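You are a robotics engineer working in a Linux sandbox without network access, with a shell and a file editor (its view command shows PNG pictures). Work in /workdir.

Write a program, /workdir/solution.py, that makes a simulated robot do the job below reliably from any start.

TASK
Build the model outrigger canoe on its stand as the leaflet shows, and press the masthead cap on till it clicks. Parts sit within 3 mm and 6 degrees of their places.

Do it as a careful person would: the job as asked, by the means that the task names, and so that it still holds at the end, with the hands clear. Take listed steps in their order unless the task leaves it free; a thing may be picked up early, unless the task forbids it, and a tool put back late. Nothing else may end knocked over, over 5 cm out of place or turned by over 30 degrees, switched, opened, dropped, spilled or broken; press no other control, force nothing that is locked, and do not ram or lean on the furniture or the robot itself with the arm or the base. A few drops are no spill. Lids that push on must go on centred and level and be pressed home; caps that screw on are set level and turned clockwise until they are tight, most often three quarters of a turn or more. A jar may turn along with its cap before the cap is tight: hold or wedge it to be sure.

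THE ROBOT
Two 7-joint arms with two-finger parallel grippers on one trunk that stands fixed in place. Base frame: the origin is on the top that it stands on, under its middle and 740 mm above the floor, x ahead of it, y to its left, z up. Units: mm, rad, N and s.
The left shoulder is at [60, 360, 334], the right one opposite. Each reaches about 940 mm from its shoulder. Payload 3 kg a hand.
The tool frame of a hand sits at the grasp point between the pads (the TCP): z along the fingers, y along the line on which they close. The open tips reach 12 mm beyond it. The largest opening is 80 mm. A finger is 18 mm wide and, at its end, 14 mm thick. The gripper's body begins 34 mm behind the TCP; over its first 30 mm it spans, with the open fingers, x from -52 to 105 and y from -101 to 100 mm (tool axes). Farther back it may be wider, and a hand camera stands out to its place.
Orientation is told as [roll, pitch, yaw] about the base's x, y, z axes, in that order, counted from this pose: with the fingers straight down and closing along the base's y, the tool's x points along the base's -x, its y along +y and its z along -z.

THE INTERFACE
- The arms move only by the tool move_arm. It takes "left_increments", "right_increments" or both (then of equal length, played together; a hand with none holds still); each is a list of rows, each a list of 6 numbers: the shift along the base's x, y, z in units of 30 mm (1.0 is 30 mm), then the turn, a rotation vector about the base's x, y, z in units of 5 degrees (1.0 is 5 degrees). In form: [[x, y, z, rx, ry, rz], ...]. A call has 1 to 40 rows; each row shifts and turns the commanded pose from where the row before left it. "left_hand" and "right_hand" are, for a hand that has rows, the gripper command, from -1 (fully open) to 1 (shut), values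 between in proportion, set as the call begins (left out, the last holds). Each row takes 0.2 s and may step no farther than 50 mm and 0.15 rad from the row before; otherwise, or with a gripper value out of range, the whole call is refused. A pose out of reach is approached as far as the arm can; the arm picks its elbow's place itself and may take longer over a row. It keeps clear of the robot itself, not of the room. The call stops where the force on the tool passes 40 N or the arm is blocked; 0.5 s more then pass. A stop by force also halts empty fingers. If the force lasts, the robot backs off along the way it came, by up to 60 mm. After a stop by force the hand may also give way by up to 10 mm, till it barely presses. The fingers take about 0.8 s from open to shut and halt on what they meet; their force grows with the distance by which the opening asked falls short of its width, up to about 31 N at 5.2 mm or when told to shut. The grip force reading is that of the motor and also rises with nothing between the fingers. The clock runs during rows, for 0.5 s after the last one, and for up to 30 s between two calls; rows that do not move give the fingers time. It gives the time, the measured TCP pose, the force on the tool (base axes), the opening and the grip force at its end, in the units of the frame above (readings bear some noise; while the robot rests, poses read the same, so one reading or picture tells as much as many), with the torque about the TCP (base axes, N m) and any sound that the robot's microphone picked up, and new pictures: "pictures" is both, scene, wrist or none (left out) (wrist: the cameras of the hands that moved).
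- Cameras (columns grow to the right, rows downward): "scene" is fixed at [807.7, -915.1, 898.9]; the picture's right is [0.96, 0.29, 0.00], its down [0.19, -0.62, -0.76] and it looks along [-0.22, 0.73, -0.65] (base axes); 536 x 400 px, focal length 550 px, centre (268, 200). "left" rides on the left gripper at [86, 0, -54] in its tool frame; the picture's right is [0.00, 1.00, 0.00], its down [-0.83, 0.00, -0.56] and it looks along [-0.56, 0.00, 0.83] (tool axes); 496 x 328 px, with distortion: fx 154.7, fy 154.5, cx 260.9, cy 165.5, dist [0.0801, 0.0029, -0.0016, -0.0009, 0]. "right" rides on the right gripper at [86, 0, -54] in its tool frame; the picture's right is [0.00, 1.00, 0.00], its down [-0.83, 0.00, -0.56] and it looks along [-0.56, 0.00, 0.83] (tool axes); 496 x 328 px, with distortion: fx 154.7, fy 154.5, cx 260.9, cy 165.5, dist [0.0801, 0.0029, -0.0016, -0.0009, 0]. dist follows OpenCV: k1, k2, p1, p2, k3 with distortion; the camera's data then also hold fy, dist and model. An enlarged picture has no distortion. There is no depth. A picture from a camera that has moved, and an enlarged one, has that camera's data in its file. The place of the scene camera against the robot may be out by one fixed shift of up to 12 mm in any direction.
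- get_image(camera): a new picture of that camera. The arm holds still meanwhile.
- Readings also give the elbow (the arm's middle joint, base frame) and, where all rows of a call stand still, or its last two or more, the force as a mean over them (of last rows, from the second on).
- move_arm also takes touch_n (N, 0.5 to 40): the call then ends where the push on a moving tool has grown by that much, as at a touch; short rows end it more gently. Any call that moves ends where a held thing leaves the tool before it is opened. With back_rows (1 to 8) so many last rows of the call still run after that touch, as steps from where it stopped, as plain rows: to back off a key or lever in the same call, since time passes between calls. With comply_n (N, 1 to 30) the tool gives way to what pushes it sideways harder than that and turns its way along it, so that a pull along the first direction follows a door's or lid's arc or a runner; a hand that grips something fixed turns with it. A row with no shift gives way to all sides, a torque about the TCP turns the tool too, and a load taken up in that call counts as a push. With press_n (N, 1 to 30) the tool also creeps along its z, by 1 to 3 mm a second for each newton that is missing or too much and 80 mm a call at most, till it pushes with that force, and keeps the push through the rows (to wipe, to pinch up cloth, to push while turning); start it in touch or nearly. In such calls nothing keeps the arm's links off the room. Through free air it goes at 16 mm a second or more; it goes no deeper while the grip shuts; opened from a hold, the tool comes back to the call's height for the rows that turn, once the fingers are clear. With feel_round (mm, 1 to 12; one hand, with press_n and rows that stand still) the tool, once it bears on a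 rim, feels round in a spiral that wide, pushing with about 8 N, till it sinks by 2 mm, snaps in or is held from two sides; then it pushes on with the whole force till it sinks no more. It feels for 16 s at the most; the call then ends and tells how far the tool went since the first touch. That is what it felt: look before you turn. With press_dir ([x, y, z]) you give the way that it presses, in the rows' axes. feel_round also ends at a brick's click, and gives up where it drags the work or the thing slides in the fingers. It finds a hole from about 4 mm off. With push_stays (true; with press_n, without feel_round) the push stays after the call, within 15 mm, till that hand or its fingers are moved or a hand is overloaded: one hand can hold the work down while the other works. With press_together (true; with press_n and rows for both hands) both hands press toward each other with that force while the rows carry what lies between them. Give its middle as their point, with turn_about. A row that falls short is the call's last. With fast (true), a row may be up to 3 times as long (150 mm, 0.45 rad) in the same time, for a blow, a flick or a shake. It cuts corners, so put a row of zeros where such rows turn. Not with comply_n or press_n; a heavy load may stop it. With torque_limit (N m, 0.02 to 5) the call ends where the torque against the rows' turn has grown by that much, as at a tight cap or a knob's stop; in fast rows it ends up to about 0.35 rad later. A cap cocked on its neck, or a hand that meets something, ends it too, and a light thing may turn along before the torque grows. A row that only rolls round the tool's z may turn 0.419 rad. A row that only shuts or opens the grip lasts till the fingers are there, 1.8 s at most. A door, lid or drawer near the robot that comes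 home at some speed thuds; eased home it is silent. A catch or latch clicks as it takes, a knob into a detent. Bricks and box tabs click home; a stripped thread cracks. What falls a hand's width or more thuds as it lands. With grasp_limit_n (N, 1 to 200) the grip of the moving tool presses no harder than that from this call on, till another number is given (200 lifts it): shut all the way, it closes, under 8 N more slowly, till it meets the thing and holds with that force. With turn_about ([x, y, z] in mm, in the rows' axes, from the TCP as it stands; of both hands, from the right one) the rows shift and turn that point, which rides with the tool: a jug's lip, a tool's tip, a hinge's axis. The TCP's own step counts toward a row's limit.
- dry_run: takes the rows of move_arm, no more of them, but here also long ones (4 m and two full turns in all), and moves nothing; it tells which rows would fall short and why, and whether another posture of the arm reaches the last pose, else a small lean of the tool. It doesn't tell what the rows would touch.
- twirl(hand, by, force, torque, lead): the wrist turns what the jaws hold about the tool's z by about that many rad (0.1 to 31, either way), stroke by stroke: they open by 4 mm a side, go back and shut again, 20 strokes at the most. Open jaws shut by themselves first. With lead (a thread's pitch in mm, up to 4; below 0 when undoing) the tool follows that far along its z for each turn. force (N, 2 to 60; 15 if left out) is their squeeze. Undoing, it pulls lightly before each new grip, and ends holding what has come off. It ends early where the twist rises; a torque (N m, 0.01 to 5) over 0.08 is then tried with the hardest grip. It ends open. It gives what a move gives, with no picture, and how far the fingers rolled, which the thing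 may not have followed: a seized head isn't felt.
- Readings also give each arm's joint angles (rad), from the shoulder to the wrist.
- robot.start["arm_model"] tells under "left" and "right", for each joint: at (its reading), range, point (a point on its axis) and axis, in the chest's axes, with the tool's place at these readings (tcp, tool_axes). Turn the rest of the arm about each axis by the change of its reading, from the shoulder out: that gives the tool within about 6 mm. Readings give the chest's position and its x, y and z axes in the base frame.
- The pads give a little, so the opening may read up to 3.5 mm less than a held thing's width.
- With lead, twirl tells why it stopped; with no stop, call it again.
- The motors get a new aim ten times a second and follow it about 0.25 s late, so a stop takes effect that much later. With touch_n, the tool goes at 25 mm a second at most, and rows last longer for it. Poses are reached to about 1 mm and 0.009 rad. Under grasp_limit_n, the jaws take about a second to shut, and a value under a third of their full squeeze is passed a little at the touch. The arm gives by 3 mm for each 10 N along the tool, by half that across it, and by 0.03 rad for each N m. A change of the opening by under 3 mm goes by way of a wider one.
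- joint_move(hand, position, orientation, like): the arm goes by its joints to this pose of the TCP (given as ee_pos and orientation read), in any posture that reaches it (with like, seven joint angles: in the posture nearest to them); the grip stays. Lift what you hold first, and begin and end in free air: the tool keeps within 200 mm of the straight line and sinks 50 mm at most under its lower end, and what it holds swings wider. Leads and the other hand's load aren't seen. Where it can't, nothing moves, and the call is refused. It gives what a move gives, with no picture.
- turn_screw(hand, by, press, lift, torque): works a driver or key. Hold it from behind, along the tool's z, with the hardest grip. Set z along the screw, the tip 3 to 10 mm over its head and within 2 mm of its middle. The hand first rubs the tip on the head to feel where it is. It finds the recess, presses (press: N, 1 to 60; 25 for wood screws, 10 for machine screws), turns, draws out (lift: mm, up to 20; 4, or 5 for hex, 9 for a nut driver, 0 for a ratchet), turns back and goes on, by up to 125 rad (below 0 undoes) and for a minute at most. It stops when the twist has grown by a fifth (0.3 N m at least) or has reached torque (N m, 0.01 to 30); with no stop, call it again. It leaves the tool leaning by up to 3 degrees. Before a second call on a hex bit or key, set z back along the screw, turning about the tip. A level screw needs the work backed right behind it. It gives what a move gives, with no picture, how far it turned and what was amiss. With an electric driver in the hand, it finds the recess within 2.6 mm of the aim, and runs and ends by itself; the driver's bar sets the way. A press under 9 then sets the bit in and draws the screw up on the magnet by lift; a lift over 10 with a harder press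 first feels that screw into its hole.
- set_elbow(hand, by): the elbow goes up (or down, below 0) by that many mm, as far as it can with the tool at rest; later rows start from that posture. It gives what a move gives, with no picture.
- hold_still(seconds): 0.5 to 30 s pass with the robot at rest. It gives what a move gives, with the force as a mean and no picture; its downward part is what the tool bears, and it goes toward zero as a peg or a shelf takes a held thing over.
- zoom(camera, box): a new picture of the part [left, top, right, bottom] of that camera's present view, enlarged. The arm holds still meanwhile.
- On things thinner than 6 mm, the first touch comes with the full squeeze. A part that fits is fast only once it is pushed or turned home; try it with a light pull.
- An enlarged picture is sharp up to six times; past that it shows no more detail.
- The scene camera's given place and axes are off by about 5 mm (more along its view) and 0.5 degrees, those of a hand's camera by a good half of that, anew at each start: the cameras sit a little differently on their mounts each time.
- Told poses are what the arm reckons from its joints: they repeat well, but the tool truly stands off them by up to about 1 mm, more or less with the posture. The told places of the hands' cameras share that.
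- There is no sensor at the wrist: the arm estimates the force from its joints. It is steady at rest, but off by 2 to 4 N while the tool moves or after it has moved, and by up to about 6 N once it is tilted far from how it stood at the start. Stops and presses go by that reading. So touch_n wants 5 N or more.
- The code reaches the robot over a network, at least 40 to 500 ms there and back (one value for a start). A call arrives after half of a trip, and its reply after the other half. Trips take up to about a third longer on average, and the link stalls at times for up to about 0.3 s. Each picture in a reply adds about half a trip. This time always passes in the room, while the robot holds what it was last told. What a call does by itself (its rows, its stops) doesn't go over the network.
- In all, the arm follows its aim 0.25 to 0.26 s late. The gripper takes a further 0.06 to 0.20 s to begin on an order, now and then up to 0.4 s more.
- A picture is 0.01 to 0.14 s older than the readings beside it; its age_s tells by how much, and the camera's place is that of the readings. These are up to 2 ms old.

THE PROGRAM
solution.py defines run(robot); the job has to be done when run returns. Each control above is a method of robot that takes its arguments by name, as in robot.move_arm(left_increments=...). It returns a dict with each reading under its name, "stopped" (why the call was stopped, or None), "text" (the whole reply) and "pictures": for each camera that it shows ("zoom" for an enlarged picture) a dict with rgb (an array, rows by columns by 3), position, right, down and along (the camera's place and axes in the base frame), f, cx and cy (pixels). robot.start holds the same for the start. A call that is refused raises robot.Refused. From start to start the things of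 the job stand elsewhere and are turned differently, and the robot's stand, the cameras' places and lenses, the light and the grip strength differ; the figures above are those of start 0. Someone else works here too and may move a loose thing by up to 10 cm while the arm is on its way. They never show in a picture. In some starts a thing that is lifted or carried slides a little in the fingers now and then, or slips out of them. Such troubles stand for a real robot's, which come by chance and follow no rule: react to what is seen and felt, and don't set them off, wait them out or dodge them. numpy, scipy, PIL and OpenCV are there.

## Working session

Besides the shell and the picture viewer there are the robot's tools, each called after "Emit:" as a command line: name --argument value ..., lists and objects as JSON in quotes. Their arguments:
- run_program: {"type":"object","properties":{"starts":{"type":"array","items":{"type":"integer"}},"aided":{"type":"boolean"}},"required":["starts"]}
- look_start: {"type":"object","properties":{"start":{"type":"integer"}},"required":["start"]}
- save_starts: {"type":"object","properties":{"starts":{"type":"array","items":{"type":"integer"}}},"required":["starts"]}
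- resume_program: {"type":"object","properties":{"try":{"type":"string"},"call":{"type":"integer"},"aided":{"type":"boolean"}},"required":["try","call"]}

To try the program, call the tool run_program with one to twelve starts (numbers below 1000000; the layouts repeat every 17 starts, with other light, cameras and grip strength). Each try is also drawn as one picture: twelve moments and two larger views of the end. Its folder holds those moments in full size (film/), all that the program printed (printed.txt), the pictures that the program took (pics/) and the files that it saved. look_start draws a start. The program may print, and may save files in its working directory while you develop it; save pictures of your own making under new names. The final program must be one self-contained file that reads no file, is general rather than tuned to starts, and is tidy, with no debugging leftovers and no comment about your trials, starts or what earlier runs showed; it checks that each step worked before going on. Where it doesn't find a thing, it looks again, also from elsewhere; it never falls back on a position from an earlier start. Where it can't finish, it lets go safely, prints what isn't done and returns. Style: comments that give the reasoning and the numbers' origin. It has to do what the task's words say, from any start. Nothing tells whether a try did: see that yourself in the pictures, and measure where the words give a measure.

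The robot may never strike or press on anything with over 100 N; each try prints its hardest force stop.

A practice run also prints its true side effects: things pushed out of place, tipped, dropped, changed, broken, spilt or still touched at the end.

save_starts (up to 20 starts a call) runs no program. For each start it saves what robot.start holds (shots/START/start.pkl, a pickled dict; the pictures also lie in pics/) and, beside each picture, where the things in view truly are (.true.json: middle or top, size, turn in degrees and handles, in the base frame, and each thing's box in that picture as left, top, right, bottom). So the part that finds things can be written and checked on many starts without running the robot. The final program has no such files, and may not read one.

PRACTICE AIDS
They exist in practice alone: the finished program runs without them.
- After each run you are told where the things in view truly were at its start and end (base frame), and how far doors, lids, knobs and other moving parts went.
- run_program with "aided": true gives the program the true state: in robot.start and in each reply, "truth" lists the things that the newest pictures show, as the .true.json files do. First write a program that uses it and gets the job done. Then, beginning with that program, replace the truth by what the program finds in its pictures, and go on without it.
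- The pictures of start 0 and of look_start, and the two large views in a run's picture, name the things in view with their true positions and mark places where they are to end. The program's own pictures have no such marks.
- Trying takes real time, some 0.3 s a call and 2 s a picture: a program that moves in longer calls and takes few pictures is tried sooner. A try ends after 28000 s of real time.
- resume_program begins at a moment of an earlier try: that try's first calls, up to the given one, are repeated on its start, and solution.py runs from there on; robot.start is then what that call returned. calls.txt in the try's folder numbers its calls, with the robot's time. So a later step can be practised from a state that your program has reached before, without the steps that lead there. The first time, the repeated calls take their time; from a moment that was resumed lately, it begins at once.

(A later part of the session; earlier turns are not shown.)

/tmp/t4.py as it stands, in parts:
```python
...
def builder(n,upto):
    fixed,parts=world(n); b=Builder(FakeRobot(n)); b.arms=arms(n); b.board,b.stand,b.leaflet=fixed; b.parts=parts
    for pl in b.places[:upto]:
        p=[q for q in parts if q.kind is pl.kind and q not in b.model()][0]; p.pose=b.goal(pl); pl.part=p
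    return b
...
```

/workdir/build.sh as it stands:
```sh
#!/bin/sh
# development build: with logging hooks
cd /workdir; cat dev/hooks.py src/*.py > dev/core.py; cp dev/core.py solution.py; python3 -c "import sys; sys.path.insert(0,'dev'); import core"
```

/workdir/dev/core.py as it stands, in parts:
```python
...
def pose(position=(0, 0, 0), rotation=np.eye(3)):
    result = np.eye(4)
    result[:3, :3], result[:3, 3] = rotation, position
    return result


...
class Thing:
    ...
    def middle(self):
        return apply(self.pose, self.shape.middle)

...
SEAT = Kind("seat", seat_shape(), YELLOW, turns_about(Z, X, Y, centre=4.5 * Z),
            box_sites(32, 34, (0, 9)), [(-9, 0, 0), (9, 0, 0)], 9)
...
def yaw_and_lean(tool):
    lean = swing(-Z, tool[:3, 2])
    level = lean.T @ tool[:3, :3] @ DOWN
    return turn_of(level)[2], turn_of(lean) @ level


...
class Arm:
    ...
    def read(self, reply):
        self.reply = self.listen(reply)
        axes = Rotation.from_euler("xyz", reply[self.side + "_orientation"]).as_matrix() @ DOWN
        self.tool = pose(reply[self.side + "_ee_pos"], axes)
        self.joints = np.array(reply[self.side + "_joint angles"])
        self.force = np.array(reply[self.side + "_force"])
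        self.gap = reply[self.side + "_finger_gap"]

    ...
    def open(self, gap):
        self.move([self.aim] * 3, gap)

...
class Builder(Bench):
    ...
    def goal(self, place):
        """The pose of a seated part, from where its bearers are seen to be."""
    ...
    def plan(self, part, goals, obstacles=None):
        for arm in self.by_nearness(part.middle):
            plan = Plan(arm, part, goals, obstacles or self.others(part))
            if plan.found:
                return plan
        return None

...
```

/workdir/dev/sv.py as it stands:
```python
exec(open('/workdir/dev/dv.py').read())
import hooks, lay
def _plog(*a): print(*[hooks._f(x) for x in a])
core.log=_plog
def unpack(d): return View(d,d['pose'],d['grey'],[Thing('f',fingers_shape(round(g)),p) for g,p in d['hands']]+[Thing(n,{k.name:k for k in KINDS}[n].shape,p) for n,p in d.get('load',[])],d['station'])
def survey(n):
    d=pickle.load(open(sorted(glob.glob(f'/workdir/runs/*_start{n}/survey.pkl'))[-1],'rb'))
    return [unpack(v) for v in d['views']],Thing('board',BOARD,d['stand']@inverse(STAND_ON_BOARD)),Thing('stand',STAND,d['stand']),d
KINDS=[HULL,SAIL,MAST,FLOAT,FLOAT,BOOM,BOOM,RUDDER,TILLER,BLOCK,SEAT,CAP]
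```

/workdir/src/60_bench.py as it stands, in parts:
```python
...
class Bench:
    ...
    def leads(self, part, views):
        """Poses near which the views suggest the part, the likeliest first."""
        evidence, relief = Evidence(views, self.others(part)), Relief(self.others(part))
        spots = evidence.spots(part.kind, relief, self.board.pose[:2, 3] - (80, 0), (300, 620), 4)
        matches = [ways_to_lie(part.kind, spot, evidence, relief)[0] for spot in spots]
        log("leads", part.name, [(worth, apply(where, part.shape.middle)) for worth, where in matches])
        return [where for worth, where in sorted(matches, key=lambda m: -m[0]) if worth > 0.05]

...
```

```bash
cd /workdir && cat src/40_room.py src/45_chain.py src/50_arm.py src/55_plan.py
```

```text
# ----------------------------------------------------------------------------------------------
# Keeping clear. The scene is a map of heights, so from any free pose the way straight up is free.
# ----------------------------------------------------------------------------------------------

# Margins in mm. Things are located to about 0.5 mm and the arm is true to about 1 mm at rest;
# on its way it cuts corners, and its links are modelled only roughly.
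FINGER_MARGIN, PALM_MARGIN, TRAVEL_MARGIN, LINK_MARGIN = 1, 3, 12, 32


def box_skin(spans, spacing):
    ticks = [np.linspace(low, high, int(np.ceil((high - low) / spacing)) + 1) for low, high in spans]
    points = np.array(list(itertools.product(*ticks)))
    return points[((points == points[0]) | (points == points[-1])).any(1)]


# The hand behind its fingers, measured in pictures from the other hand (tool frame).
PALM_BOXES = [((-52, -28), (-17, 17), (-83, -45)),                                      # plug box
              ((75, 110), (-12, 12), (-84, -50)),                                       # camera
              *[((-half, half), (-103, 103), z) for half, z in                          # tapered body
                [(19, (-42, -34)), (22, (-56, -42)), (26, (-75, -56)), (31, (-110, -75))]],
              ((30, 85), (-8, 8), (-96, -66)),                                          # bracket
              ((-45, 45), (-102, 88), (-150, -108))]                                    # flange
PALM_SKIN = np.vstack([box_skin(spans, 8) for spans in PALM_BOXES])
HAND_SKIN = np.vstack([box_skin(spans, 20)       # for travel, whatever the opening
                       for spans in PALM_BOXES + [((-10, 10), (-66, 66), (-36, 12))]])


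@functools.lru_cache(maxsize=None)
def finger_skin(gap):
    return np.vstack([box_skin(spans, 3.7) for spans in finger_boxes(gap)])


@functools.lru_cache(maxsize=40)
def footprint(shape, pose_bytes):
    """The top of each solid of a shape on a 1 mm grid, with the grid's lowest corner."""
    where, patches = np.frombuffer(pose_bytes).reshape(4, 4), []
    for solid in shape.solids:
        points = apply(where, solid.points)[:, :2]
        low, high = np.floor(points.min(0)).astype(int), np.ceil(points.max(0)).astype(int)
        x, y = np.ogrid[low[0]:high[0] + 1, low[1]:high[1] + 1]
        top, bottom = np.inf, -np.inf
        for a, b, c, d in solid.planes @ inverse(where) + (0, 0, 1e-7, 0):
            level = -(a * x + b * y + d) / c
            top, bottom = (np.minimum(top, level), bottom) if c > 0 else (top, np.maximum(bottom, level))
        patches.append((low, np.where(top >= bottom, top, 0).astype(np.float32)))
    return patches


class Relief:
    CORNER, SIZE = np.array([-200, -900]), (1300, 1800)     # covers all that the arms can reach

    def __init__(self, things):
        self.heights, self.padded = np.zeros(self.SIZE, np.float32), {}
        for thing in things:
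            for low, patch in footprint(thing.shape, thing.pose.tobytes()):
                x, y = low - self.CORNER
                area = self.heights[x:x + patch.shape[0], y:y + patch.shape[1]]
                if area.shape == patch.shape:
                    np.maximum(area, patch, out=area)

    def under(self, points, margin):
        """The highest ground within margin of points; with a margin below zero, the lowest."""
        if margin not in self.padded:
            window = np.ones((2 * abs(margin) + 1,) * 2, np.uint8)
            self.padded[margin] = (cv2.dilate if margin > 0 else cv2.erode)(self.heights, window)
        x, y = (np.clip(points[..., k] - self.CORNER[k] + 0.5, 0, self.SIZE[k] - 1).astype(int)
                for k in (0, 1))
        return self.padded[margin][x, y]

    def room(self, points, margin):
        """How far points could sink and still keep the margin (below zero: they are too low)."""
        return (points[..., 2] - self.under(points, margin)).min(-1) - margin


# ----------------------------------------------------------------------------------------------
# The arm's joints, to foresee its posture, and ways through the air.
# ----------------------------------------------------------------------------------------------

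DOWN = np.diag([-1.0, 1.0, -1.0])       # the tool's axes at orientation zero

# The lower half of a ball of radius 1, with points close enough that no mast fits between them.
DOME = np.array([(x, y, -np.sqrt(max(0, 1 - x * x - y * y))) for x in np.linspace(-1, 1, 7)
                 for y in np.linspace(-1, 1, 7) if x * x + y * y < 1.01])


class Chain:
    # In rad. At a joint's limit the arm would swing its elbow far out; at the elbow's it just stops.
    LIMIT_MARGINS = np.array([0.12, 0.12, 0.12, 0.02, 0.12, 0.12, 0.12])

    def __init__(self, model, chest, caution):
        self.zero, self.margin = np.array(model["at"]), round(caution * LINK_MARGIN)
        self.limits = np.transpose(model["range"]) + caution * np.outer((1, -1), self.LIMIT_MARGINS)
        self.points, self.axes = apply(chest, model["point"]), unit(model["axis"]) @ chest[:3, :3].T
        axes = Rotation.from_matrix(np.transpose(model["tool_axes"])).as_matrix()
        self.tool = chest @ pose(model["tcp"], axes)

    def forward(self, joints):
        """The tool's pose, and a point on each joint's axis with its direction."""
        turns = Rotation.from_rotvec(self.axes * (joints - self.zero)[:, None]).as_matrix()
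        rotation, shift, points, axes = np.eye(3), np.zeros(3), [], []
        for point, axis, turned in zip(self.points, self.axes, turns):
            points.append(rotation @ point + shift)
            axes.append(rotation @ axis)
            rotation = rotation @ turned
            shift = points[-1] - rotation @ point
        return pose(shift, rotation) @ self.tool, np.array(points), np.array(axes)

    def follow(self, joints, target):
        """The joints after a short step, and whether it gets there. They move the least they can."""
        for _ in range(8):
            tool, points, axes = self.forward(joints)
            error = np.r_[(target - tool)[:3, 3] / 300,
                          np.radians(turn_of(target[:3, :3] @ tool[:3, :3].T))]
            if np.linalg.norm(error) < 0.003:
                return joints, True
            slope = np.vstack([np.cross(axes, tool[:3, 3] - points).T / 300, axes.T])
            joints = joints + slope.T @ np.linalg.solve(slope @ slope.T + 0.004 * np.eye(6), error)
        return joints, False

    def spare(self, joints):
        """How far the joint that is nearest to its limit can still go, less the margin."""
        return np.minimum(joints - self.limits[0], self.limits[1] - joints).min()

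    def underside(self, joints):
        """Points under the links, taken as rows of balls whose sizes were read from pictures."""
        tool, points, axes = self.forward(joints)
        elbow, wrist = points[3], points[4]
        back = axes[4] * np.sign(axes[4] @ (elbow - wrist))
        links = [(points[1], elbow, 70), (wrist + 384 * back, wrist + 190 * back, 58),
                 (wrist + 150 * back, wrist, 56),
                 (wrist + 150 * back + 70 * axes[5], wrist + 80 * axes[5], 50),
                 (*apply(tool, [-140 * Z, -250 * Z]), 47)]
        return np.vstack([centre + radius * DOME for a, b, radius in links
                          for centre in np.linspace(a, b, 4)])

    def trace(self, joints, path, relief, least=None):
        """The joints at the end of a path, or None if the arm cannot safely follow it."""
        if least is None:       # a joint that is within its margin already has to get out of it
            least = min(0.0, self.spare(joints) - 0.02)
        for tool in path:
            joints, arrives = self.follow(joints, tool)
            if (not arrives or self.spare(joints) < least
                    or relief.room(self.underside(joints), self.margin) < 0):
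                return None
        return joints

    def can_end(self, joints, path, relief):
        """A quick test of the last pose of a path alone."""
        for tool in path[4::4]:
            joints, _ = self.follow(joints, tool)
        return self.trace(joints, path[-1:], relief, 0.0) is not None


def line(a, b, step=30.0, turn_step=8.0):
    """Poses in even steps from a (left out) to b."""
    off = difference(a, b)
    count = int(np.ceil(max(np.linalg.norm(off[:3]) / step, np.linalg.norm(off[3:]) / turn_step, 1)))
    return [a @ pose(off[:3] * share, turn(off[3:] * share))
            for share in np.arange(1, count + 1) / count]


def yaw_and_lean(tool):
    lean = swing(-Z, tool[:3, 2])
    level = lean.T @ tool[:3, :3] @ DOWN
    return turn_of(level)[2], turn_of(lean) @ level


def crossings(a, b):
    """For each way round of turning, level paths from a to over b: turning evenly, late and early."""
    (yaw, lean), (yaw_b, lean_b) = yaw_and_lean(a), yaw_and_lean(b)
    short, way = (yaw_b - yaw + 180) % 360 - 180, (b - a)[:3, 3] * (1, 1, 0)

    def path(spin, begin, end):
        turning = abs(spin) + np.linalg.norm(lean_b - lean)
        rows = int(max(np.linalg.norm(way) / 24, turning / 8 / (end - begin)))
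        shares = np.linspace(0, 1, rows + 2)[:, None]
        turned = np.clip((shares - begin) / (end - begin), 0, 1)
        axes = turn((yaw + turned * spin) * Z) @ turn(lean + turned * (lean_b - lean)) @ DOWN
        return list(map(pose, a[:3, 3] + shares * way, axes))

    return [[path(spin, *timing) for timing in ((0, 1), (0.5, 1), (0, 0.5))]
            for spin in (short, short - np.copysign(360, short))]


def route(chain, joints, a, b, relief, skin):
    """Up from a and across to over b, no higher than skin (tool frame) needs in order to pass.

    Gives the two legs and the joints down at b, or None."""
    # Someone may have moved a loose part into the way. An empty hand passes over all of them, a
    # load only over the small ones: it is kept low, so that it has less far to fall.
    floor = 80 if skin is HAND_SKIN else 38
    options = []
    for path in sum((paths for paths in crossings(a, b)
                     if chain.can_end(joints, paths[0] + line(paths[0][-1], b), relief)), []):
        points = apply(np.array(path), skin)
        needs = np.maximum(-relief.room(points, TRAVEL_MARGIN), floor - points[..., 2].min(1))
        needs[-1] = max(needs[-1], (b - a)[2, 3])
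        # It climbs by 36 mm a row at most, two rows ahead of the need, and never sinks on the way.
        rows = np.arange(len(path))
        rises = (needs - 36 * np.maximum(0, rows - rows[:, None] - 2)).max(1).clip(0)
        # The links may need more height than the hand does. A row counts as 2 mm of height.
        options += [(rises[-1] + more + 2 * len(path), rises + more, path) for more in (0, 70)]
    for _, rises, path in sorted(options, key=lambda option: option[0]):
        across = [shifted(tool, rise * Z) for tool, rise in zip(path, rises)]
        up = line(a, across[0])
        arrival = chain.trace(joints, up + across[::2] + line(across[-1], b), relief)
        if arrival is not None:
            return up, across[1:], arrival
    return None


# ----------------------------------------------------------------------------------------------
# One arm with its hand and camera.
# ----------------------------------------------------------------------------------------------

class Trouble(Exception):
    """Something did not go as planned; the message says what was seen or felt."""


class Dropped(Trouble):
    """A part has fallen, and may have knocked others."""


@contextlib.contextmanager
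def reported():
    """Prints any trouble and goes on."""
    try:
        yield
    except Trouble as trouble:
        print(trouble)
        log("TROUBLE", trouble)


def with_pauses(*legs):
    """The arm lags by a row and a half, so it waits for two at the end of each leg."""
    return [tool for leg in legs for tool in leg + leg[-1:] * 2]


class Arm:
    OPEN = 80.0

    def __init__(self, robot, side, sounds):
        self.robot, self.side = robot, side
        self.sounds = sounds                # all that the microphone has picked up, word by word
        start = robot.start
        chest = pose(start["chest position"], np.transpose(start["chest axes"]))
        # Plans keep the full margins, so that half of them are left when things turn out otherwise.
        self.chain, self.bold_chain = (Chain(start["arm_model"][side], chest, c) for c in (1, 0.5))
        self.read(start)
        self.aim = self.tool                # rows count from the last aim, not from the tool
        self.lens = start["pictures"][side]
        self.mount = inverse(self.tool) @ told_pose(self.lens)
        self.grey = None                    # the board's colour in this camera
        self.station = None                 # stands for the present pose once the arm is at rest
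        # Out of the other arm's way, and higher than anything on the table.
        self.outward = np.sign(self.chain.points[0, 1])
        self.parking = pose(self.chain.points[0] * (1, 1, 0) + (330, 70 * self.outward, 370), DOWN)
        self.is_parked = False

    def listen(self, reply):
        self.sounds += re.findall(r"\w+", str(reply.get("heard") or ""))
        log_reply(reply)
        return reply

    def read(self, reply):
        self.reply = self.listen(reply)
        axes = Rotation.from_euler("xyz", reply[self.side + "_orientation"]).as_matrix() @ DOWN
        self.tool = pose(reply[self.side + "_ee_pos"], axes)
        self.joints = np.array(reply[self.side + "_joint angles"])
        self.force = np.array(reply[self.side + "_force"])
        self.gap = reply[self.side + "_finger_gap"]

    def call(self, control, **arguments):
        try:
            self.read(control(**arguments))
        except self.robot.Refused as refusal:
            raise Trouble(f"the {self.side} arm refused: {refusal}") from refusal

    def move(self, path, gap=None, **options):
        """Goes through the poses of path, one a row. Gives why it was stopped, or None."""
        self.station, self.is_parked = None, False
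        if gap is not None:
            options[self.side + "_hand"] = float(np.clip(1 - 2 * gap / self.OPEN, -1, 1))
        for first in range(0, len(path), 40):
            aims = [self.aim, *path[first:first + 40]]
            rows = [np.r_[(b - a)[:3, 3] / 30, turn_of(b[:3, :3] @ a[:3, :3].T) / 5].tolist()
                    for a, b in zip(aims, aims[1:])]
            self.call(self.robot.move_arm, **{self.side + "_increments": rows}, **options)
            if self.reply["stopped"] or "press_n" in options:   # either one shifts the robot's aim
                self.aim = self.tool
                return self.reply["stopped"]
            self.aim = aims[-1]
        return None

    def travel(self, *legs, gap=None):
        """Moves through free air."""
        stopped = self.move(with_pauses(*legs), gap)
        miss = np.linalg.norm((self.aim - self.tool)[:3, 3])
        if stopped or miss > 12:
            self.aim = self.tool
            raise Trouble(f"the {self.side} arm did not arrive: {stopped or f'{miss:.0f} mm short'}")

    def ease_to(self, target, start, **options):
        """Comes to target in stages, from start mm (a vector) beside it.

        Friction leaves the tool up to 2.5 mm off its aim, and by much the same as long as it keeps
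        going one way. So each stage aims off by what the stage before it missed."""
        lead = np.eye(4)
        for share in (1, 0.6, 0.3, 0):
            path = line(self.aim, shifted(target, share * start) @ lead, 5)
            stopped = self.move(path + path[-1:], **options)
            if stopped:
                return stopped
            lead = inverse(self.tool) @ self.aim
        log("  eased", (self.tool - target)[:3, 3], difference(target, self.tool)[3:], (self.aim - self.tool)[:3, 3])
        return None

    def open(self, gap):
        self.move([self.aim] * 3, gap)

    def settle(self):
        """The arm creeps on for a second or so after a move; pictures need it at rest."""
        for _ in range(0 if self.station else 5):
            before = self.tool
            self.read(self.robot.hold_still(seconds=0.5))
            if np.abs(difference(before, self.tool)).max() < 0.25:
                break
        self.station = self.station or object()

    def rise(self, height):
        """Goes straight up to a height, or as far toward it as the arm reaches."""
        if self.aim[2, 3] < height:
            with contextlib.suppress(Trouble):
                self.travel(line(self.aim, shifted(self.aim, (height - self.aim[2, 3]) * Z)))

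    def straighten(self):
        """Undoes the twist that the upper arm and forearm gather from move to move."""
        like = self.joints * (0, 1, 0, 1, 0, 1, 0)
        self.call(self.robot.joint_move, hand=self.side, position=self.parking[:3, 3].tolist(),
                  orientation=[0, 0, 0], like=like.tolist())
        self.aim, self.station, self.is_parked = self.parking, None, True

    def look(self, points=None, load=None):
        """A picture that is enlarged as far as it can be with these points in it."""
        self.settle()
        where = self.tool @ self.mount
        size = np.array(self.lens["rgb"].shape[1::-1], float)
        low, span = np.zeros(2), size
        if points is not None:
            local = apply(inverse(where), points)
            slopes = np.clip(local[:, :2] / np.maximum(local[:, 2:], 1), -2, 2)
            slopes *= 1 + self.lens.get("dist", [0])[0] * (slopes ** 2).sum(1, keepdims=True)
            pixels = np.clip(slopes * self.lens["f"] + (self.lens["cx"], self.lens["cy"]), 0, size)
            span = size * np.clip((np.ptp(pixels, axis=0) / size).max(), 1 / 6, 1)
            low = np.clip((pixels.min(0) + pixels.max(0) - span) / 2, 0, size - span)
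        corners = np.r_[low, low + span].round().tolist()
        reply = self.listen(self.robot.zoom(camera=self.side, box=corners))
        hand = [Thing("fingers", fingers_shape(round(self.gap)), self.tool)]
        if load:
            hand.append(Thing(load.name, load.shape, load.pose))
        return View(reply["pictures"]["zoom"], where, self.grey, hand, self.station)


def around(points, margin):
    """The points, each moved by margin along and against every axis."""
    return (np.reshape(points, (-1, 1, 3)) + margin * np.vstack([np.eye(3), -np.eye(3)])).reshape(-1, 3)


# ----------------------------------------------------------------------------------------------
# Choosing a grip that suits both where a part lies and where it has to go.
# ----------------------------------------------------------------------------------------------

APPROACH = 30.0             # mm along the fingers by which the hand comes and leaves
# How much wider than a part the fingers open, the room that they then keep beside them, the cost.
PLAYS = [(16.0, 4, 0.0), (10.0, 3, 0.25), (7.0, 2, 0.6), (6.0, 1, 1.2)]
LEAST_PLAY = PLAYS[-1][0]


def backed(tool, by=APPROACH):
    return tool @ pose(-by * Z)


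class End:
    """One end of a carry: what each grip costs with the part in each of some poses."""

    def __init__(self, arm, kind, poses, relief):
        self.kind, self.poses, self.relief = kind, poses, relief
        grips, widths, _ = kind.grips
        self.costs = np.full((len(poses), len(grips)), np.inf)
        self.gaps = {}
        # A first sieve: the corners of the fingertips and of the plug box, the camera and the palm.
        palm = np.vstack([box(*PALM_BOXES[k]) for k in range(3)])
        for costs, where in zip(self.costs, poses):
            tools = where @ grips
            lean = angle(tools[:, :3, 2], -Z)
            # The last joint is in mid range with the camera turned 45 degrees off the shoulder.
            easy = turn(-45 * arm.outward * Z) @ unit((arm.chain.points[0] - where[:3, 3]) * (1, 1, 0))
            for width in np.unique(widths):
                k = np.flatnonzero((widths == width) & (lean < 92))
                k = k[relief.room(apply(tools[k], palm), PALM_MARGIN) >= 0]
                tips = np.vstack([box(*spans) for spans in finger_boxes(width + LEAST_PLAY)[::3]])
                k = k[relief.room(apply(tools[k], tips), FINGER_MARGIN) >= 0]
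                costs[k] = lean[k] / 120 + (lean[k] / 70) ** 2 + angle(tools[k, :3, 0], easy) / 500

    def tool(self, which, grip):
        return self.poses[which] @ self.kind.grips[0][grip]

    def examine(self, which, grip):
        """Tries the whole hand there, once, and raises the cost if it is cramped or does not fit."""
        if (which, grip) in self.gaps:
            return False
        tool, width = self.tool(which, grip), self.kind.grips[1][grip]
        way = np.array([backed(tool, by) for by in (0, 8, 18, APPROACH)])
        palm = apply(way[::3], PALM_SKIN)
        gap, cost = None, np.inf
        if self.relief.room(palm, PALM_MARGIN).min() >= 0:
            for play, beside, cramped in PLAYS:
                room = min(self.relief.room(apply(way, finger_skin(g)), margin).min() + margin
                           for g, margin in ((width, FINGER_MARGIN), (width + play, beside)))
                if room >= FINGER_MARGIN:
                    gap = width + play
                    cost = (cramped + 0.2 * max(0, 2 * FINGER_MARGIN - room)
                            + 0.4 * (self.relief.room(palm, 2 * PALM_MARGIN).min() < 0))
                    break
        self.gaps[which, grip] = gap
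        self.costs[which, grip] += cost
        return True

    def rule_out(self, which, grip):
        """If the arm cannot take up one grip, it cannot take up those that are nearly the same."""
        for costs, where in zip(self.costs, self.poses):
            tool, k = inverse(where) @ self.tool(which, grip), np.flatnonzero(np.isfinite(costs))
            grips = self.kind.grips[0][k]
            is_near = np.linalg.norm((grips - tool)[:, :3, 3], axis=1) < 25
            costs[k[is_near & (turn_between(grips, tool) < 5)]] = np.inf


@functools.lru_cache(maxsize=None)
def fouls(kind, grip):
    """Whether anything but the pads would touch the part, in the grip or on the way there."""
    tool, width = kind.grips[0][grip], kind.grips[1][grip]
    return any(kind.shape.touches(apply(backed(tool, by), finger_skin(width + 2)), 0.5)
               or kind.shape.touches(apply(backed(tool, by), PALM_SKIN), PALM_MARGIN)
               for by in (0, 15, APPROACH))


def laden_skin(shape, held):
    """The outside of the hand together with a shape that it holds (tool frame)."""
    return np.vstack([HAND_SKIN, apply(held, np.vstack([shape.skin(400)[0], shape.corners]))])


class Plan:
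    """The cheapest way for an arm to carry a part to one of some goals; found tells if there is any."""

    def __init__(self, arm, part, goals, others):
        kind, relief, all_around = part.kind, Relief(others), Relief(others + [part])
        grips, widths, costs = kind.grips
        pick = End(arm, kind, kind.squared(part.pose) @ kind.twins, relief)
        for tool in part.misses:        # what has failed once is tried again only as a last resort
            pick.costs += 1.5 * (turn_between(pick.poses[:, None] @ grips, tool) < 25)
        put = End(arm, kind, goals, relief)
        live = np.flatnonzero(np.isfinite(pick.costs.min(0) + put.costs.min(0)))
        # Where it makes no other difference, the part is turned as little as it can be.
        turning = turn_between(pick.poses[:, None], put.poses) / 400
        self.arm, self.found, routes = arm, False, 0
        while len(live) and routes < 250 and not self.found:
            totals = costs[live] + pick.costs[:, live].min(0) + put.costs[:, live].min(0)
            grip, self.cost = live[totals.argmin()], totals.min()
            live = live[np.isfinite(totals)]
            pairs = pick.costs[:, None, grip] + put.costs[:, grip] + turning
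            a, b = np.unravel_index(pairs.argmin(), pairs.shape)
            if not len(live) or fouls(kind, grip):
                live = live[live != grip]
                continue
            if pick.examine(a, grip) or put.examine(b, grip):
                continue
            routes += 1
            grasp, release = pick.tool(a, grip), put.tool(b, grip)
            coming = route(arm.chain, arm.joints, arm.aim, backed(grasp), all_around, HAND_SKIN)
            joints = coming and arm.chain.trace(coming[2], [grasp], relief)
            if joints is None:
                pick.rule_out(a, grip)
                continue
            going = route(arm.chain, joints, grasp, release, relief,
                          laden_skin(kind.shape, inverse(grips[grip])))
            if not going or arm.chain.trace(going[2], [backed(release)], relief) is None:
                put.rule_out(b, grip)
                continue
            self.found, self.grip, self.width = True, grips[grip], widths[grip]
            self.origin, self.goal, self.goal_index = pick.poses[a], put.poses[b], b
            self.pick_gap, self.put_gap = pick.gaps[a, grip], put.gaps[b, grip]
            log("plan", arm.side, part.name, "cost", self.cost, "grip", self.grip[:3, 3], self.width, self.pick_gap, self.put_gap, yaw_and_lean(grasp), yaw_and_lean(release), "high", going[1][-1][2, 3], "tries", routes, len(pick.gaps))
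```

```bash
cd /workdir && cat src/65_carry.py src/35_search.py; cat /tmp/t4.py /tmp/t5.py /tmp/t10.py
```

```text
# ----------------------------------------------------------------------------------------------
# Handling one part.
# ----------------------------------------------------------------------------------------------

TOUCH = 12.0        # N; the arm's force reading is off by up to 6 N, and this harms no part
HOVER = 14.0        # mm between a carried part and whatever it is to go on or into


class Carry:
    """One part, from the moment the hand comes for it until the hand has let go."""

    def __init__(self, bench, part, plan):
        self.bench, self.part, self.plan, self.arm = bench, part, plan, plan.arm
        self.held = None        # the part's pose in the tool frame, while it is between the pads

    def relief(self):
        return Relief(self.bench.others(self.part))

    def check(self, stopped=None):
        """Follows the part after a move, and passes on why that move was stopped."""
        part = self.part
        if stopped:
            self.arm.settle()
        part.pose = self.arm.tool @ self.held
        if self.arm.gap < 1.5:
            fall = self.relief().room(apply(part.pose, part.shape.skin(160)[0]), 0)
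            part.pose, part.is_measured, self.held = shifted(part.pose, -max(fall, 0) * Z), False, None
            raise Dropped(f"the {part.name} has slipped out of the fingers")
        return stopped

    def move_to(self, tool, step, **options):
        return self.check(self.arm.move(line(self.arm.aim, tool, step), **options))

    def grip(self):
        arm, part, plan, bench = self.arm, self.part, self.plan, self.bench
        part.pose = plan.origin
        if not bench.go(arm, backed(part.pose @ plan.grip), plan.pick_gap):
            raise Trouble(f"there is no way to the {part.name}")
        view = arm.look(around(part.corners, 6))
        fit = Fit([part], [view], bench.others(), slack(part.shape, 1))
        log("ready", fit.score, fit.count, fit.change)
        has_moved = fit.score < GLIMPSED or np.abs(fit.change[:3]).max() > 4
        fit.undo()
        dump("ready", part, [view], bench)
        if has_moved:
            raise Trouble(f"the {part.name} is no longer where it was")
        Fit([part], part.views + [view], bench.others(), slack(part.shape, 1), search=False)
        part.pose = part.kind.twin_of(part.pose, plan.origin)
        grasp = part.pose @ plan.grip
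        part.misses.append(grasp)
        stopped = arm.ease_to(grasp, -20 * grasp[:3, 2], touch_n=TOUCH)
        if stopped and np.linalg.norm(difference(grasp, arm.tool)[:3]) > 2:
            log("met", difference(grasp, arm.tool), arm.force)
            arm.move(line(arm.aim, backed(arm.aim), 5))
            raise Trouble(f"the fingers met something on their way to the {part.name}")
        arm.move([arm.aim] * 4, gap=0)
        log("gripped", arm.gap, plan.width, difference(grasp, arm.tool), arm.force)
        if not -3.5 < arm.gap - plan.width < 2:     # the pads give by up to 3.5 mm
            gap = arm.gap
            arm.open(plan.pick_gap)
            raise Trouble(f"the fingers shut to {gap:.0f} mm on the {part.name}")
        # The pads centre and square the part; along them it stays as it lay.
        off = difference(grasp, arm.tool) * (1, 0, 1, 0, 1, 0)
        self.held = inverse(plan.grip @ pose(off[:3], turn(off[3:])))

    def lift(self):
        # The deepest holders are 20 mm deep, and only the masthead is longer.
        if self.move_to(shifted(self.arm.aim, (max(20, self.part.kind.depth) + 4) * Z), 4):
            raise Trouble(f"the {self.part.name} does not come free")
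        self.part.misses, self.part.was_lifted = [], True
        self.look_at_part()

    def look_at_part(self):
        """Measures how the part sits in the hand: it may have slid or swung between the pads."""
        arm, part = self.arm, self.part
        arm.settle()
        self.check()
        if self.held[0, :3] @ unit(part.kind.blind) > 0.5:      # end on, it shows too few edges
            return
        views = [arm.look(around(part.corners, 5))]
        if part.kind in (MAST, SAIL):       # their keys are small beside the whole
            views.append(arm.look(around(apply(part.pose, part.kind.keys), 25)))
        fits = []
        # A slide along the line of sight hardly shows, so the longer one is the better it has to fit.
        for mm, handicap in ((1, 0), (1, 0.03), (4, 0.1), (9, 0.12)):
            spread = (mm, 0.4, mm, 0.7, 2.5 * mm, 0.7 * np.sqrt(mm))
            fit = Fit([part], views, self.bench.others(), spread, arm.tool @ pose(PAD_MIDDLE * Z),
                      search=handicap > 0)
            if mm == 1 or fit.score > SEEN:
                fits.append((fit.score - handicap, fit.count, part.pose))
            if not handicap or fit.score - handicap > fits[0][0]: log("in hand", mm, fit.score, fit.count, fit.change, arm.gap)
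            fit.undo()
            if fit.score > CERTAIN:
                break
        score, count, where = max(fits, key=lambda fit: fit[0])
        dump("hand", part, views, self.bench)
        if score >= GLIMPSED:
            part.pose, self.held = where, inverse(arm.tool) @ where
        elif count > 25:        # with fewer points in sight, a poor score tells nothing
            raise Trouble(f"the {part.name} does not sit squarely between the pads")

    def tool_for(self, goal):
        """The tool pose that brings the part to goal, turned as it was planned."""
        return self.part.kind.twin_of(goal, self.plan.goal) @ inverse(self.held)

    def bring_to(self, tool):
        arm = self.arm
        errand = arm.joints, arm.aim, tool, self.relief(), laden_skin(self.part.shape, self.held)
        way = route(arm.chain, *errand) or route(arm.bold_chain, *errand)
        if way is None:
            raise Trouble(f"there is no way to carry the {self.part.name}")
        up, across, _ = way
        stopped = self.check(arm.move(with_pauses(line(arm.aim, up[-1], 20), across)))
        if stopped:
            raise Trouble(f"carrying the {self.part.name} was stopped: {stopped}")

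    def bring_over(self, goal, height):
        """Carries the part to a height over goal, and makes sure that the hand has room there."""
        self.bring_to(shifted(self.tool_for(goal), height * Z))
        self.look_at_part()
        tool = self.tool_for(goal)
        hand = np.vstack([finger_skin(self.plan.width), PALM_SKIN])
        if self.relief().room(apply(tool, hand), 0) < -1.5:
            raise Trouble(f"the {self.part.name} has slid so far that the hand would not fit")
        if self.move_to(shifted(tool, height * Z), 10):
            raise Trouble(f"the {self.part.name} met something on its way down")

    def set_down(self, tool):
        """Lowers the part to 2 mm under where it should bear; the arm gives that much at 7 N."""
        under_tips = self.relief().room(apply(tool, finger_skin(self.plan.width)), FINGER_MARGIN)
        if not self.check(self.arm.ease_to(shifted(tool, 8 * Z), 8 * Z, touch_n=TOUCH)):
            self.move_to(shifted(self.arm.aim, -(8 + np.clip(under_tips, -1, 2)) * Z), 1.5, touch_n=TOUCH)
        self.let_go()

    def put_back(self):
        tool = self.plan.origin @ inverse(self.held)
        if np.linalg.norm((tool - self.arm.tool)[:2, 3]) > 3:
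            self.bring_to(shifted(tool, 30 * Z))
            self.check(self.arm.ease_to(shifted(tool, 22 * Z), 8 * Z, touch_n=TOUCH))
        self.set_down(tool)

    def put_down(self):
        lowest = self.part.corners[:, 2].min()
        self.move_to(shifted(self.arm.aim, -lowest * Z), 3, touch_n=TOUCH / 2)
        self.let_go()

    def let_go(self):
        """Takes the push off first, lest the hand spring down as the fingers open."""
        arm = self.arm
        self.move_to(shifted(arm.aim, max(0, (arm.tool - arm.aim)[2, 3] - 1) * Z), 3)
        arm.open(self.plan.width + LEAST_PLAY)
        self.held = None
        arm.move(line(arm.aim, backed(arm.aim), 5), gap=self.plan.put_gap)


# ----------------------------------------------------------------------------------------------
# Finding things whose place is not known.
# ----------------------------------------------------------------------------------------------

def from_above(view, image, points):
    """What an image of a view shows at points, and whether the view takes them in."""
    pixels, depth = view.project(points)
    return lookup(image, pixels), view.shows(pixels) & (depth > 20)


def cover(view, solids, grow=0):
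    """A mask of the pixels that (pose, solid) pairs take up."""
    mask = np.zeros(view.size[::-1], np.uint8)
    for where, solid in solids:
        pixels, depth = view.project(apply(where, solid.points))
        if depth.max() > 20:
            cv2.fillConvexPoly(mask, cv2.convexHull(np.rint(pixels).astype(np.int32)), 1)
    return cv2.dilate(mask, np.ones((2 * grow + 1,) * 2, np.uint8)) > 0


def find_board(views):
    """A rough pose of the board: a grey oblong on brown wood, with the dark stand to one side."""
    cell = 6
    ticks = np.arange(-120, 121) * cell
    grid = np.stack(np.meshgrid(ticks + 500, ticks, BOARD_TOP, indexing="ij"), -1)[:, :, 0]
    total, count = 0.0, 1e-3
    for view in views:
        hidden = cover(view, [(hand.pose, s) for hand in view.hands for s in hand.shape.solids], 3)
        image = np.dstack([tones(cv2.blur(view.rgb, (3, 3))), hidden])
        seen, inside = from_above(view, image.astype(np.float32), grid)
        weight = (inside * (1 - seen[..., 3]))[..., None]
        total, count = total + weight * seen[..., :3], count + weight
    mosaic = np.where(count > 0.5, total / count, total.sum((0, 1)) / count.sum())

    rim = np.stack(np.meshgrid(ticks[88:-88], ticks[54:-54], 0, indexing="ij"), -1)[:, :, 0]
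    eye, things = 1e5 * Z, [Thing("", BOARD, np.eye(4)), Thing("", STAND, STAND_ON_BOARD)]
    paints = cast(things, eye, unit(rim.reshape(-1, 3) - eye))[1]
    template = np.float32([PAINTS.get(p, PAINTS[TEAK])[:3] for p in paints]).reshape(rim.shape)

    matches, trust = [], np.float32([1, 1, 0.5])    # shade changes brightness more than hue
    for yaw in range(0, 360, 3):
        spin = cv2.getRotationMatrix2D((120, 120), -yaw, 1)
        turned = cv2.warpAffine(np.float32(mosaic), spin, (241, 241), borderMode=cv2.BORDER_REPLICATE)
        likeness = cv2.matchTemplate(turned * trust, template * trust, cv2.TM_CCOEFF_NORMED)
        best = np.unravel_index(likeness.argmax(), likeness.shape)
        offset = (best - (np.array(likeness.shape) - 1) / 2) * cell
        matches.append((likeness.max(), upright((500, 0, 0), yaw) @ pose((*offset, 0))))
    return max(matches, key=lambda match: match[0])[1]


class Evidence:
    """Where the views show paints that the things already known do not account for."""

    UNSURE = 0.25       # the worth of a place that a view does not show

    def __init__(self, views, known):
        self.views, self.known = views, known

    @functools.lru_cache(maxsize=48)
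    def image(self, view, paint):
        solids = [(t.pose, s) for t in self.known + view.hands for s in t.shape.solids]
        # The drawings on the leaflet have every paint, and the table has that of the hull.
        explained = cover(view, [(where, s) for where, s in solids
                                 if s.paint in (paint, ROBOT) or s is LEAFLET.solids[0]], 3)
        if paint == TEAK:
            explained |= ~cover(view, solids)
        hidden = cover(view, [(where, s) for where, s in solids if s.paint != GREY])
        likeness = np.maximum(view.likeness(paint), self.UNSURE * hidden)
        return np.uint8(255 * np.where(explained, self.UNSURE, likeness) + 0.5)

    def at(self, view, paint, points):
        seen, inside = from_above(view, self.image(view, paint), points)
        return np.where(inside, seen / 255 - self.UNSURE, 0), inside

    def spots(self, kind, relief, middle, reach, count):
        """The places within reach of middle where most of the kind's paint shows."""
        ticks = [np.arange(m - r, m + r, 3) for m, r in zip(middle, reach)]
        grid = np.stack(np.meshgrid(*ticks, 0, indexing="ij"), -1)[:, :, 0]
        grid[..., 2] = relief.under(grid, -8) + 10
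        seen, inside = np.sum([self.at(view, kind.paint, grid) for view in self.views], 0)
        worth = cv2.GaussianBlur(seen / (inside + 1), (0, 0), 1 + kind.shape.radius / 50)
        for _ in range(count):
            spot = grid[np.unravel_index(worth.argmax(), worth.shape)]
            worth[np.linalg.norm(grid - spot, axis=2) < 10 + kind.shape.radius] = -1
            yield spot - 10 * Z

    def worth(self, shape, poses):
        """For each pose, how much of the right colours the shape covers in the views, less the wrong."""
        points, normals, paints = shape.skin(160)
        placed = apply(poses, points)
        facing = normals @ np.swapaxes(poses[:, :3, :3], 1, 2)
        total, count = np.zeros(len(poses)), len(points) / 2
        for view in self.showing(placed[0]):
            area = (unit(view.eye - placed) * facing).sum(2).clip(0)
            for paint in np.unique(paints):
                seen, inside = self.at(view, paint, placed[:, paints == paint])
                total += (seen * area[:, paints == paint]).sum(1)
                count += inside.sum(1).mean()
        return 4 * total / count    # on average a body shows a quarter of its surface

    def showing(self, points):
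        """The views that take in most of these points, the sharpest one last."""
        views = [v for v in self.views if v.shows(v.project(points)[0]).mean() > 0.3]
        return sorted(views, key=lambda v: v.f / v.project(points)[1].mean())

    def climb(self, shape, poses, spread):
        """Goes from the best of some poses to ever better ones. Gives the best with its worth."""
        random = np.random.default_rng(0)
        for share in (1, 0.6, 0.35, 0.2, 0.1):
            best = poses[np.argsort(-self.worth(shape, poses))[:8]]
            poses = np.vstack([best, strewn(shape, best, random.normal(size=(160, 6)) * spread * share)])
        worth = self.worth(shape, poses)
        return worth.max(), poses[worth.argmax()]


def strewn(shape, poses, steps):
    """For each step, one of the poses, shifted and turned about the shape's middle (base axes)."""
    poses = np.resize(poses, (len(steps), 4, 4))
    middles = poses[:, :3, 3] + poses[:, :3, :3] @ shape.middle + steps[:, :3]
    poses[:, :3, :3] = turn(steps[:, 3:]) @ poses[:, :3, :3]
    poses[:, :3, 3] = middles - poses[:, :3, :3] @ shape.middle
    return poses


def ways_to_lie(kind, spot, evidence, may_lean=False):
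    """Likely poses of a part near a spot, each with the worth of its colours, the best first."""
    shape, reach, matches = kind.shape, 4 + kind.shape.radius / 4, []
    anyhow = np.random.default_rng(0).uniform(-1, 1, (500, 6)) * (reach, reach, 0, 0, 0, 180)
    spread = (reach / 3, reach / 3, 8 * may_lean, 12 * may_lean, 12 * may_lean, 12)
    for rest in kind.rests:
        _, laid = evidence.climb(shape, strewn(shape, pose(spot) @ shape.resting(rest), anyhow), spread)
        # Colour alone hardly tells one end from another.
        for turned in strewn(shape, laid, np.outer((0, 90, 180, 270), np.r_[0, 0, 0, Z])):
            matches.append(evidence.climb(shape, turned[None], spread))
    found = []
    for worth, where in sorted(matches, key=lambda match: -match[0]):
        if all(np.abs(difference(kind.twin_of(other, where), where)).max() > 6 for _, other in found):
            found.append((worth, where))
    return found


def slack(shape, mm):
    """The spread of a pose by which a shape's outline is about mm off: most along its length."""
    half = np.ptp(shape.corners, axis=0) / 2
    return mm * np.r_[np.maximum(1, half / 60), np.minimum(np.degrees((half @ half - half ** 2) ** -0.5), 4)]


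def choose(thing, guesses, evidence, mm):
    """Fits a thing from each guess, leaves it at the best, and gives that fit's score."""
    results = []
    for guess in guesses:
        thing.pose = guess
        views = evidence.showing(thing.corners)[-4:]
        if views:
            fit = Fit([thing], views, evidence.known, slack(thing.shape, mm))
            colour = evidence.worth(thing.shape, thing.pose[None])[0]
            # Of two poses that are borne out alike, the one that explains more edges is right.
            results.append((fit.score + colour / 3 + np.log(fit.count + 1) / 8, fit.score, thing.pose))
            log("  guess", thing.name, thing.middle, thing.pose[:3, 2], fit.score, fit.count, colour)
    if not results:
        return 0.0
    _, score, thing.pose = max(results, key=lambda result: result[0])
    return score


exec(open('/workdir/dev/world.py').read())
def builder(n,upto):
    fixed,parts=world(n); b=Builder(FakeRobot(n)); b.arms=arms(n); b.board,b.stand,b.leaflet=fixed; b.parts=parts
    for pl in b.places[:upto]:
        p=[q for q in parts if q.kind is pl.kind and q not in b.model()][0]; p.pose=b.goal(pl); pl.part=p
    return b
if __name__=='__main__':
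    b=builder(0,11); part=[p for p in b.parts if p.kind is CAP][0]; print(part.pose, [angle(r[:,2],Z) for r in CAP.rests]); t=time.time()
    S=list(b.free_spots(part)); print(S,time.time()-t)
    spots=[upright(s,y) for s in S for y in range(0,360,30)]
    for rest in CAP.rests:
        pl=b.plan(part,spots@part.shape.resting(rest)); print(pl and pl.goal[:3,3],time.time()-t)
        if pl: break
    part.pose=pl.goal; b.plan(part,b.goal(b.places[11])@CAP.twins)
    for k in KINDS: print(k.name,[round(angle(r[:,2],Z)) for r in k.rests])
exec(open('/tmp/t4.py').read().split("if __name__")[0])
core.log=lambda *a:None
for n in map(int,sys.argv[1:]):
    b=builder(n,0); out=[]
    for place in b.places:
        places=[p for p in b.places if p.kind is place.kind and not p.part]
        part=sorted([p for p in b.loose() if p.kind is place.kind],key=lambda p:abs(p.pose[2,2]-12))[0]; tw=part.kind.twins; s=part.name[-5:]
        if Relief([p for p in b.loose() if p is not part]).room(apply(part.pose,part.shape.skin(400)[0]),0)<-3: s+='(UNDER)'
        for k in range(3):
            pl=b.plan(part,np.concatenate([b.goal(p)@tw for p in places]))
            if pl: s+=f' {pl.cost:.1f}'; break
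            spots=[upright(sp,y) for sp in b.free_spots(part) for y in range(0,360,30)]
            for rest in part.kind.rests:
                q=b.plan(part,spots@part.shape.resting(rest))
                if q: break
            s+=f' aside {q.cost:.1f} lean {angle((q.origin@q.grip)[:3,2],-Z):.0f}' if q else ' STUCK'
            if not q: break
            part.pose=q.goal
        p=places[pl.goal_index//len(tw)] if pl else places[0]
        p.part=part; part.pose=b.goal(p)
        if not pl or k or pl.cost>2.1 or (n,part.kind) in((7,CAP),(11,CAP)) or 'UNDER' in s: out.append(s)
    print(n,'; '.join(out),flush=True)
exec(open('/tmp/t4.py').read().split("if __name__")[0])
core.log=lambda *a:None
def aside(b,part):
    spots=[upright(sp,y) for sp in b.free_spots(part) for y in range(0,360,30)]
    for rest in part.kind.rests:
        q=b.plan(part,spots@part.shape.resting(rest))
        if q: return q
if sys.argv[1]=='c':
  for n in range(17):
    b=builder(n,0); b.locate=lambda p:None
    for p in b.parts: p.is_measured=p.kind in(SAIL,MAST,RUDDER,TILLER,BOOM)
    def la(p): q=aside(b,p); print(n,p.name,q and (round(q.cost,1),q.goal[:3,3]-b.board.pose[:3,3]))
    b.lay_aside=la; b.clear_ground()
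else:
  rng=np.random.default_rng(int(sys.argv[1])); res=collections.Counter(); t0=time.time()
  while time.time()-t0<float(sys.argv[2]):
    n=int(rng.integers(17)); upto,kind=[(1,FLOAT),(5,SEAT),(6,BLOCK),(11,CAP)][rng.integers(4)]
    b=builder(n,upto); part=[p for p in b.loose() if p.kind is kind][-1]; R=Relief(b.others(part))
    a=rng.uniform(0,6.28); c=part.middle*(1,1,0)+rng.uniform(40,100)*np.array([np.cos(a),np.sin(a),0]); sk=np.vstack([kind.shape.skin(400)[0],kind.shape.corners])
    p=upright(c,turn_of(part.pose[:3,:3])[2]+rng.uniform(-30,30))@kind.shape.resting(np.eye(3)); h=R.under(apply(p,sk),6)
    if np.ptp(h)>1 or h.max()>13 or apply(p,sk)[:,0].max()>b.board.pose[0,3]+195: continue
    part.pose=shifted(p,h.max()*Z); t=time.time()
    pl=b.plan(part,np.concatenate([b.goal(q)@kind.twins for q in b.places if q.kind is kind]))
    r='ok' if pl else 'aside' if aside(b,part) else 'STUCK'; res[kind.name,r]+=1
    if r=='STUCK': print(n,kind.name,(part.middle-b.board.pose[:3,3]).round(),turn_of(p[:3,:3])[2].round(),round(time.time()-t))
  print(sorted(res.items()))
```

```bash
cd /workdir && cat dev/ed.py dev/world.py && sed -i 's/ways_to_lie(part.kind, spot, evidence, relief)\[0\]/ways_to_lie(part.kind, spot, evidence)[0]/' src/60_bench.py && ./build.sh && cat > /tmp/t11.py <<'E'
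exec(open('/tmp/t4.py').read().split("if __name__")[0])
core.log=lambda *a:None
for n in map(int,sys.argv[1:]):
  for m in (32,24,16,10,4):
    b=builder(n,5)
    for a in b.arms: a.chain.margin=m
    part=[p for p in b.parts if p.kind is SEAT][0]; t=time.time()
    pl=b.plan(part,b.goal(b.places[5])@SEAT.twins)
    print(n,m,part.middle.round(),b.leaflet.pose[:3,3].round(),pl and (pl.arm.side,round(pl.cost,2),yaw_and_lean(pl.origin@pl.grip)),round(time.time()-t),flush=True)
E
python3 /tmp/t11.py 6 8 12 15
```

```text
def sub(p,*pairs):
    p='/workdir/src/'+p; s=open(p).read()
    for a,b in zip(pairs[::2],pairs[1::2]):
        assert s.count(a)==1,(p,a,s.count(a)); s=s.replace(a,b)
    open(p,'w').write(s)
def between(p,a,b,new):
    p='/workdir/src/'+p; s=open(p).read(); i=s.index(a); j=s.index(b,i) if b else len(s)
    open(p,'w').write(s[:i]+new+s[j:])
exec(open('/workdir/dev/sv.py').read())
KN={'hull':HULL,'float':FLOAT,'boom':BOOM,'block':BLOCK,'seat':SEAT,'rudder':RUDDER,'tiller':TILLER,'mast':MAST,'sail':SAIL,'cap':CAP}
class FakeRobot:
    def __init__(s,n): s.start=pickle.load(open(f'/workdir/shots/{n}/start.pkl','rb'))
def arms(n):
    A=[Arm(FakeRobot(n),s,[]) for s in('left','right')]
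    for a in A: a.aim=a.tool=a.parking; a.joints=a.chain.follow(np.array([-.09,-.7,-.1,2.61,-.07,1.23,-.14]),a.parking)[0]
    return A
def world(n):
    T=lay.truths(n); B=[t for t in T if t['name']=='canoe work board'][0]['centre']
    board=Thing('board',BOARD,upright((B[0],B[1],0))); stand=Thing('stand',STAND,board.pose@STAND_ON_BOARD)
    L=[t for t in T if 'leaflet' in t['name']]; L=L[0] if L else dict(centre=[B[0]-296,B[1],0],yaw=90)
    leaf=Thing('leaflet',LEAFLET,upright((*L['centre'][:2],0),L['yaw']-90)@pose((96,0,0)))
    parts=[]; rel=Relief([board,stand])
    for t in T:
        k=KN.get(t['name'].split()[-1])
        if k in (None,SAIL,MAST,RUDDER,TILLER,BOOM): continue
        p=Part(k); R=turn(t['yaw']*Z)@(turn(t['tilt']*X) if t['tilt']>60 else np.eye(3))
        p.pose=pose(t['centre']-R@k.shape.middle,R)
        if 10<t['tilt']<60: p.pose=bedded(k.shape,p.pose,rel)
        else: p.pose=shifted(p.pose,-rel.room(np.vstack([p.corners,apply(p.pose,k.shape.skin(400)[0])]),0)*Z)
        parts.append(p)
    for k in (SAIL,MAST,RUDDER,TILLER,BOOM):
        for h in k.homes: p=Part(k); p.pose=board.pose@h; parts.append(p)
    return [board,stand,leaf],parts
S=lambda x,z,yaw=0,y=0: upright((x,y,z),yaw)
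ORDER=[(HULL,[S(0,0)]),(FLOAT,[S(0,0,0,80),S(0,0,0,-80)]),(BOOM,[S(60,44,90),S(-60,44,90)]),(SEAT,[S(-99,44)]),(BLOCK,[S(8,44)]),(RUDDER,[S(-153,44)]),(TILLER,[S(-153,64)]),(MAST,[S(8,44)]),(SAIL,[S(8,179)]),(CAP,[S(8,196)])]

def bedded(shape, where, relief):
    """The pose, tilted like the ground under it and set down on that ground."""
    skin = shape.skin(160)[0]
    points = apply(where, skin)
    middle = points.mean(0)
    slope = np.linalg.lstsq((points - middle)[:, :2], relief.under(points, -1), rcond=None)[0]
    where = nudge(pose(middle), np.r_[0, 0, 0, turn_of(swing(Z, (*-slope, 1)))]) @ where
    return shifted(where, (1 - relief.room(apply(where, skin), -1)) * Z)


6 32 [ 336. -347.    4.] [345. -80.   0.] None 1
6 24 [ 336. -347.    4.] [345. -80.   0.] None 1
6 16 [ 336. -347.    4.] [345. -80.   0.] None 1
6 10 [ 336. -347.    4.] [345. -80.   0.] ('right', np.float64(4.57), (np.float64(-30.264295411071615), array([-0., 30.,  0.]))) 0
6 4 [ 336. -347.    4.] [345. -80.   0.] ('right', np.float64(4.57), (np.float64(-30.264295411071615), array([-0., 30.,  0.]))) 1
8 32 [ 273. -267.    4.] [305.  10.   0.] None 1
8 24 [ 273. -267.    4.] [305.  10.   0.] None 1
8 16 [ 273. -267.    4.] [305.  10.   0.] ('left', np.float64(1.88), (np.float64(131.00000000000003), array([ -0., -15.,  -0.]))) 1
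8 10 [ 273. -267.    4.] [305.  10.   0.] ('left', np.float64(0.85), (np.float64(131.0), array([ 0. , -7.5,  0. ]))) 1
8 4 [ 273. -267.    4.] [305.  10.   0.] ('left', np.float64(0.85), (np.float64(131.0), array([ 0. , -7.5,  0. ]))) 1
12 32 [ 322. -286.    4.] [345.  16.   0.] ('right', np.float64(3.62), (np.float64(-100.26429541107163), array([-0. , -7.5, -0. ]))) 2
12 24 [ 322. -286.    4.] [345.  16.   0.] ('right', np.float64(3.5), (np.float64(-13.735704588928385), array([-0. , 22.5,  0. ]))) 1
12 16 [ 322. -286.    4.] [345.  16.   0.] ('right', np.float64(3.17), (np.float64(166.26429541107166), array([  0., -15.,   0.]))) 1
12 10 [ 322. -286.    4.] [345.  16.   0.] ('right', np.float64(3.0), (np.float64(-13.735704588928385), array([-0., 15.,  0.]))) 1
12 4 [ 322. -286.    4.] [345.  16.   0.] ('right', np.float64(3.0), (np.float64(-13.735704588928385), array([-0., 15.,  0.]))) 1
15 32 [ 339. -312.    4.] [362.   6.   0.] ('right', np.float64(1.76), (np.float64(-86.00000000000001), array([ 0. , 22.5, -0. ]))) 1
15 24 [ 339. -312.    4.] [362.   6.   0.] ('right', np.float64(1.76), (np.float64(-86.00000000000001), array([ 0. , 22.5, -0. ]))) 1
15 16 [ 339. -312.    4.] [362.   6.   0.] ('right', np.float64(1.76), (np.float64(-86.00000000000001), array([ 0. , 22.5, -0. ]))) 1
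15 10 [ 339. -312.    4.] [362.   6.   0.] ('right', np.float64(1.76), (np.float64(-86.00000000000001), array([ 0. , 22.5, -0. ]))) 1
15 4 [ 339. -312.    4.] [362.   6.   0.] ('right', np.float64(1.76), (np.float64(-86.00000000000001), array([ 0. , 22.5, -0. ]))) 1
```

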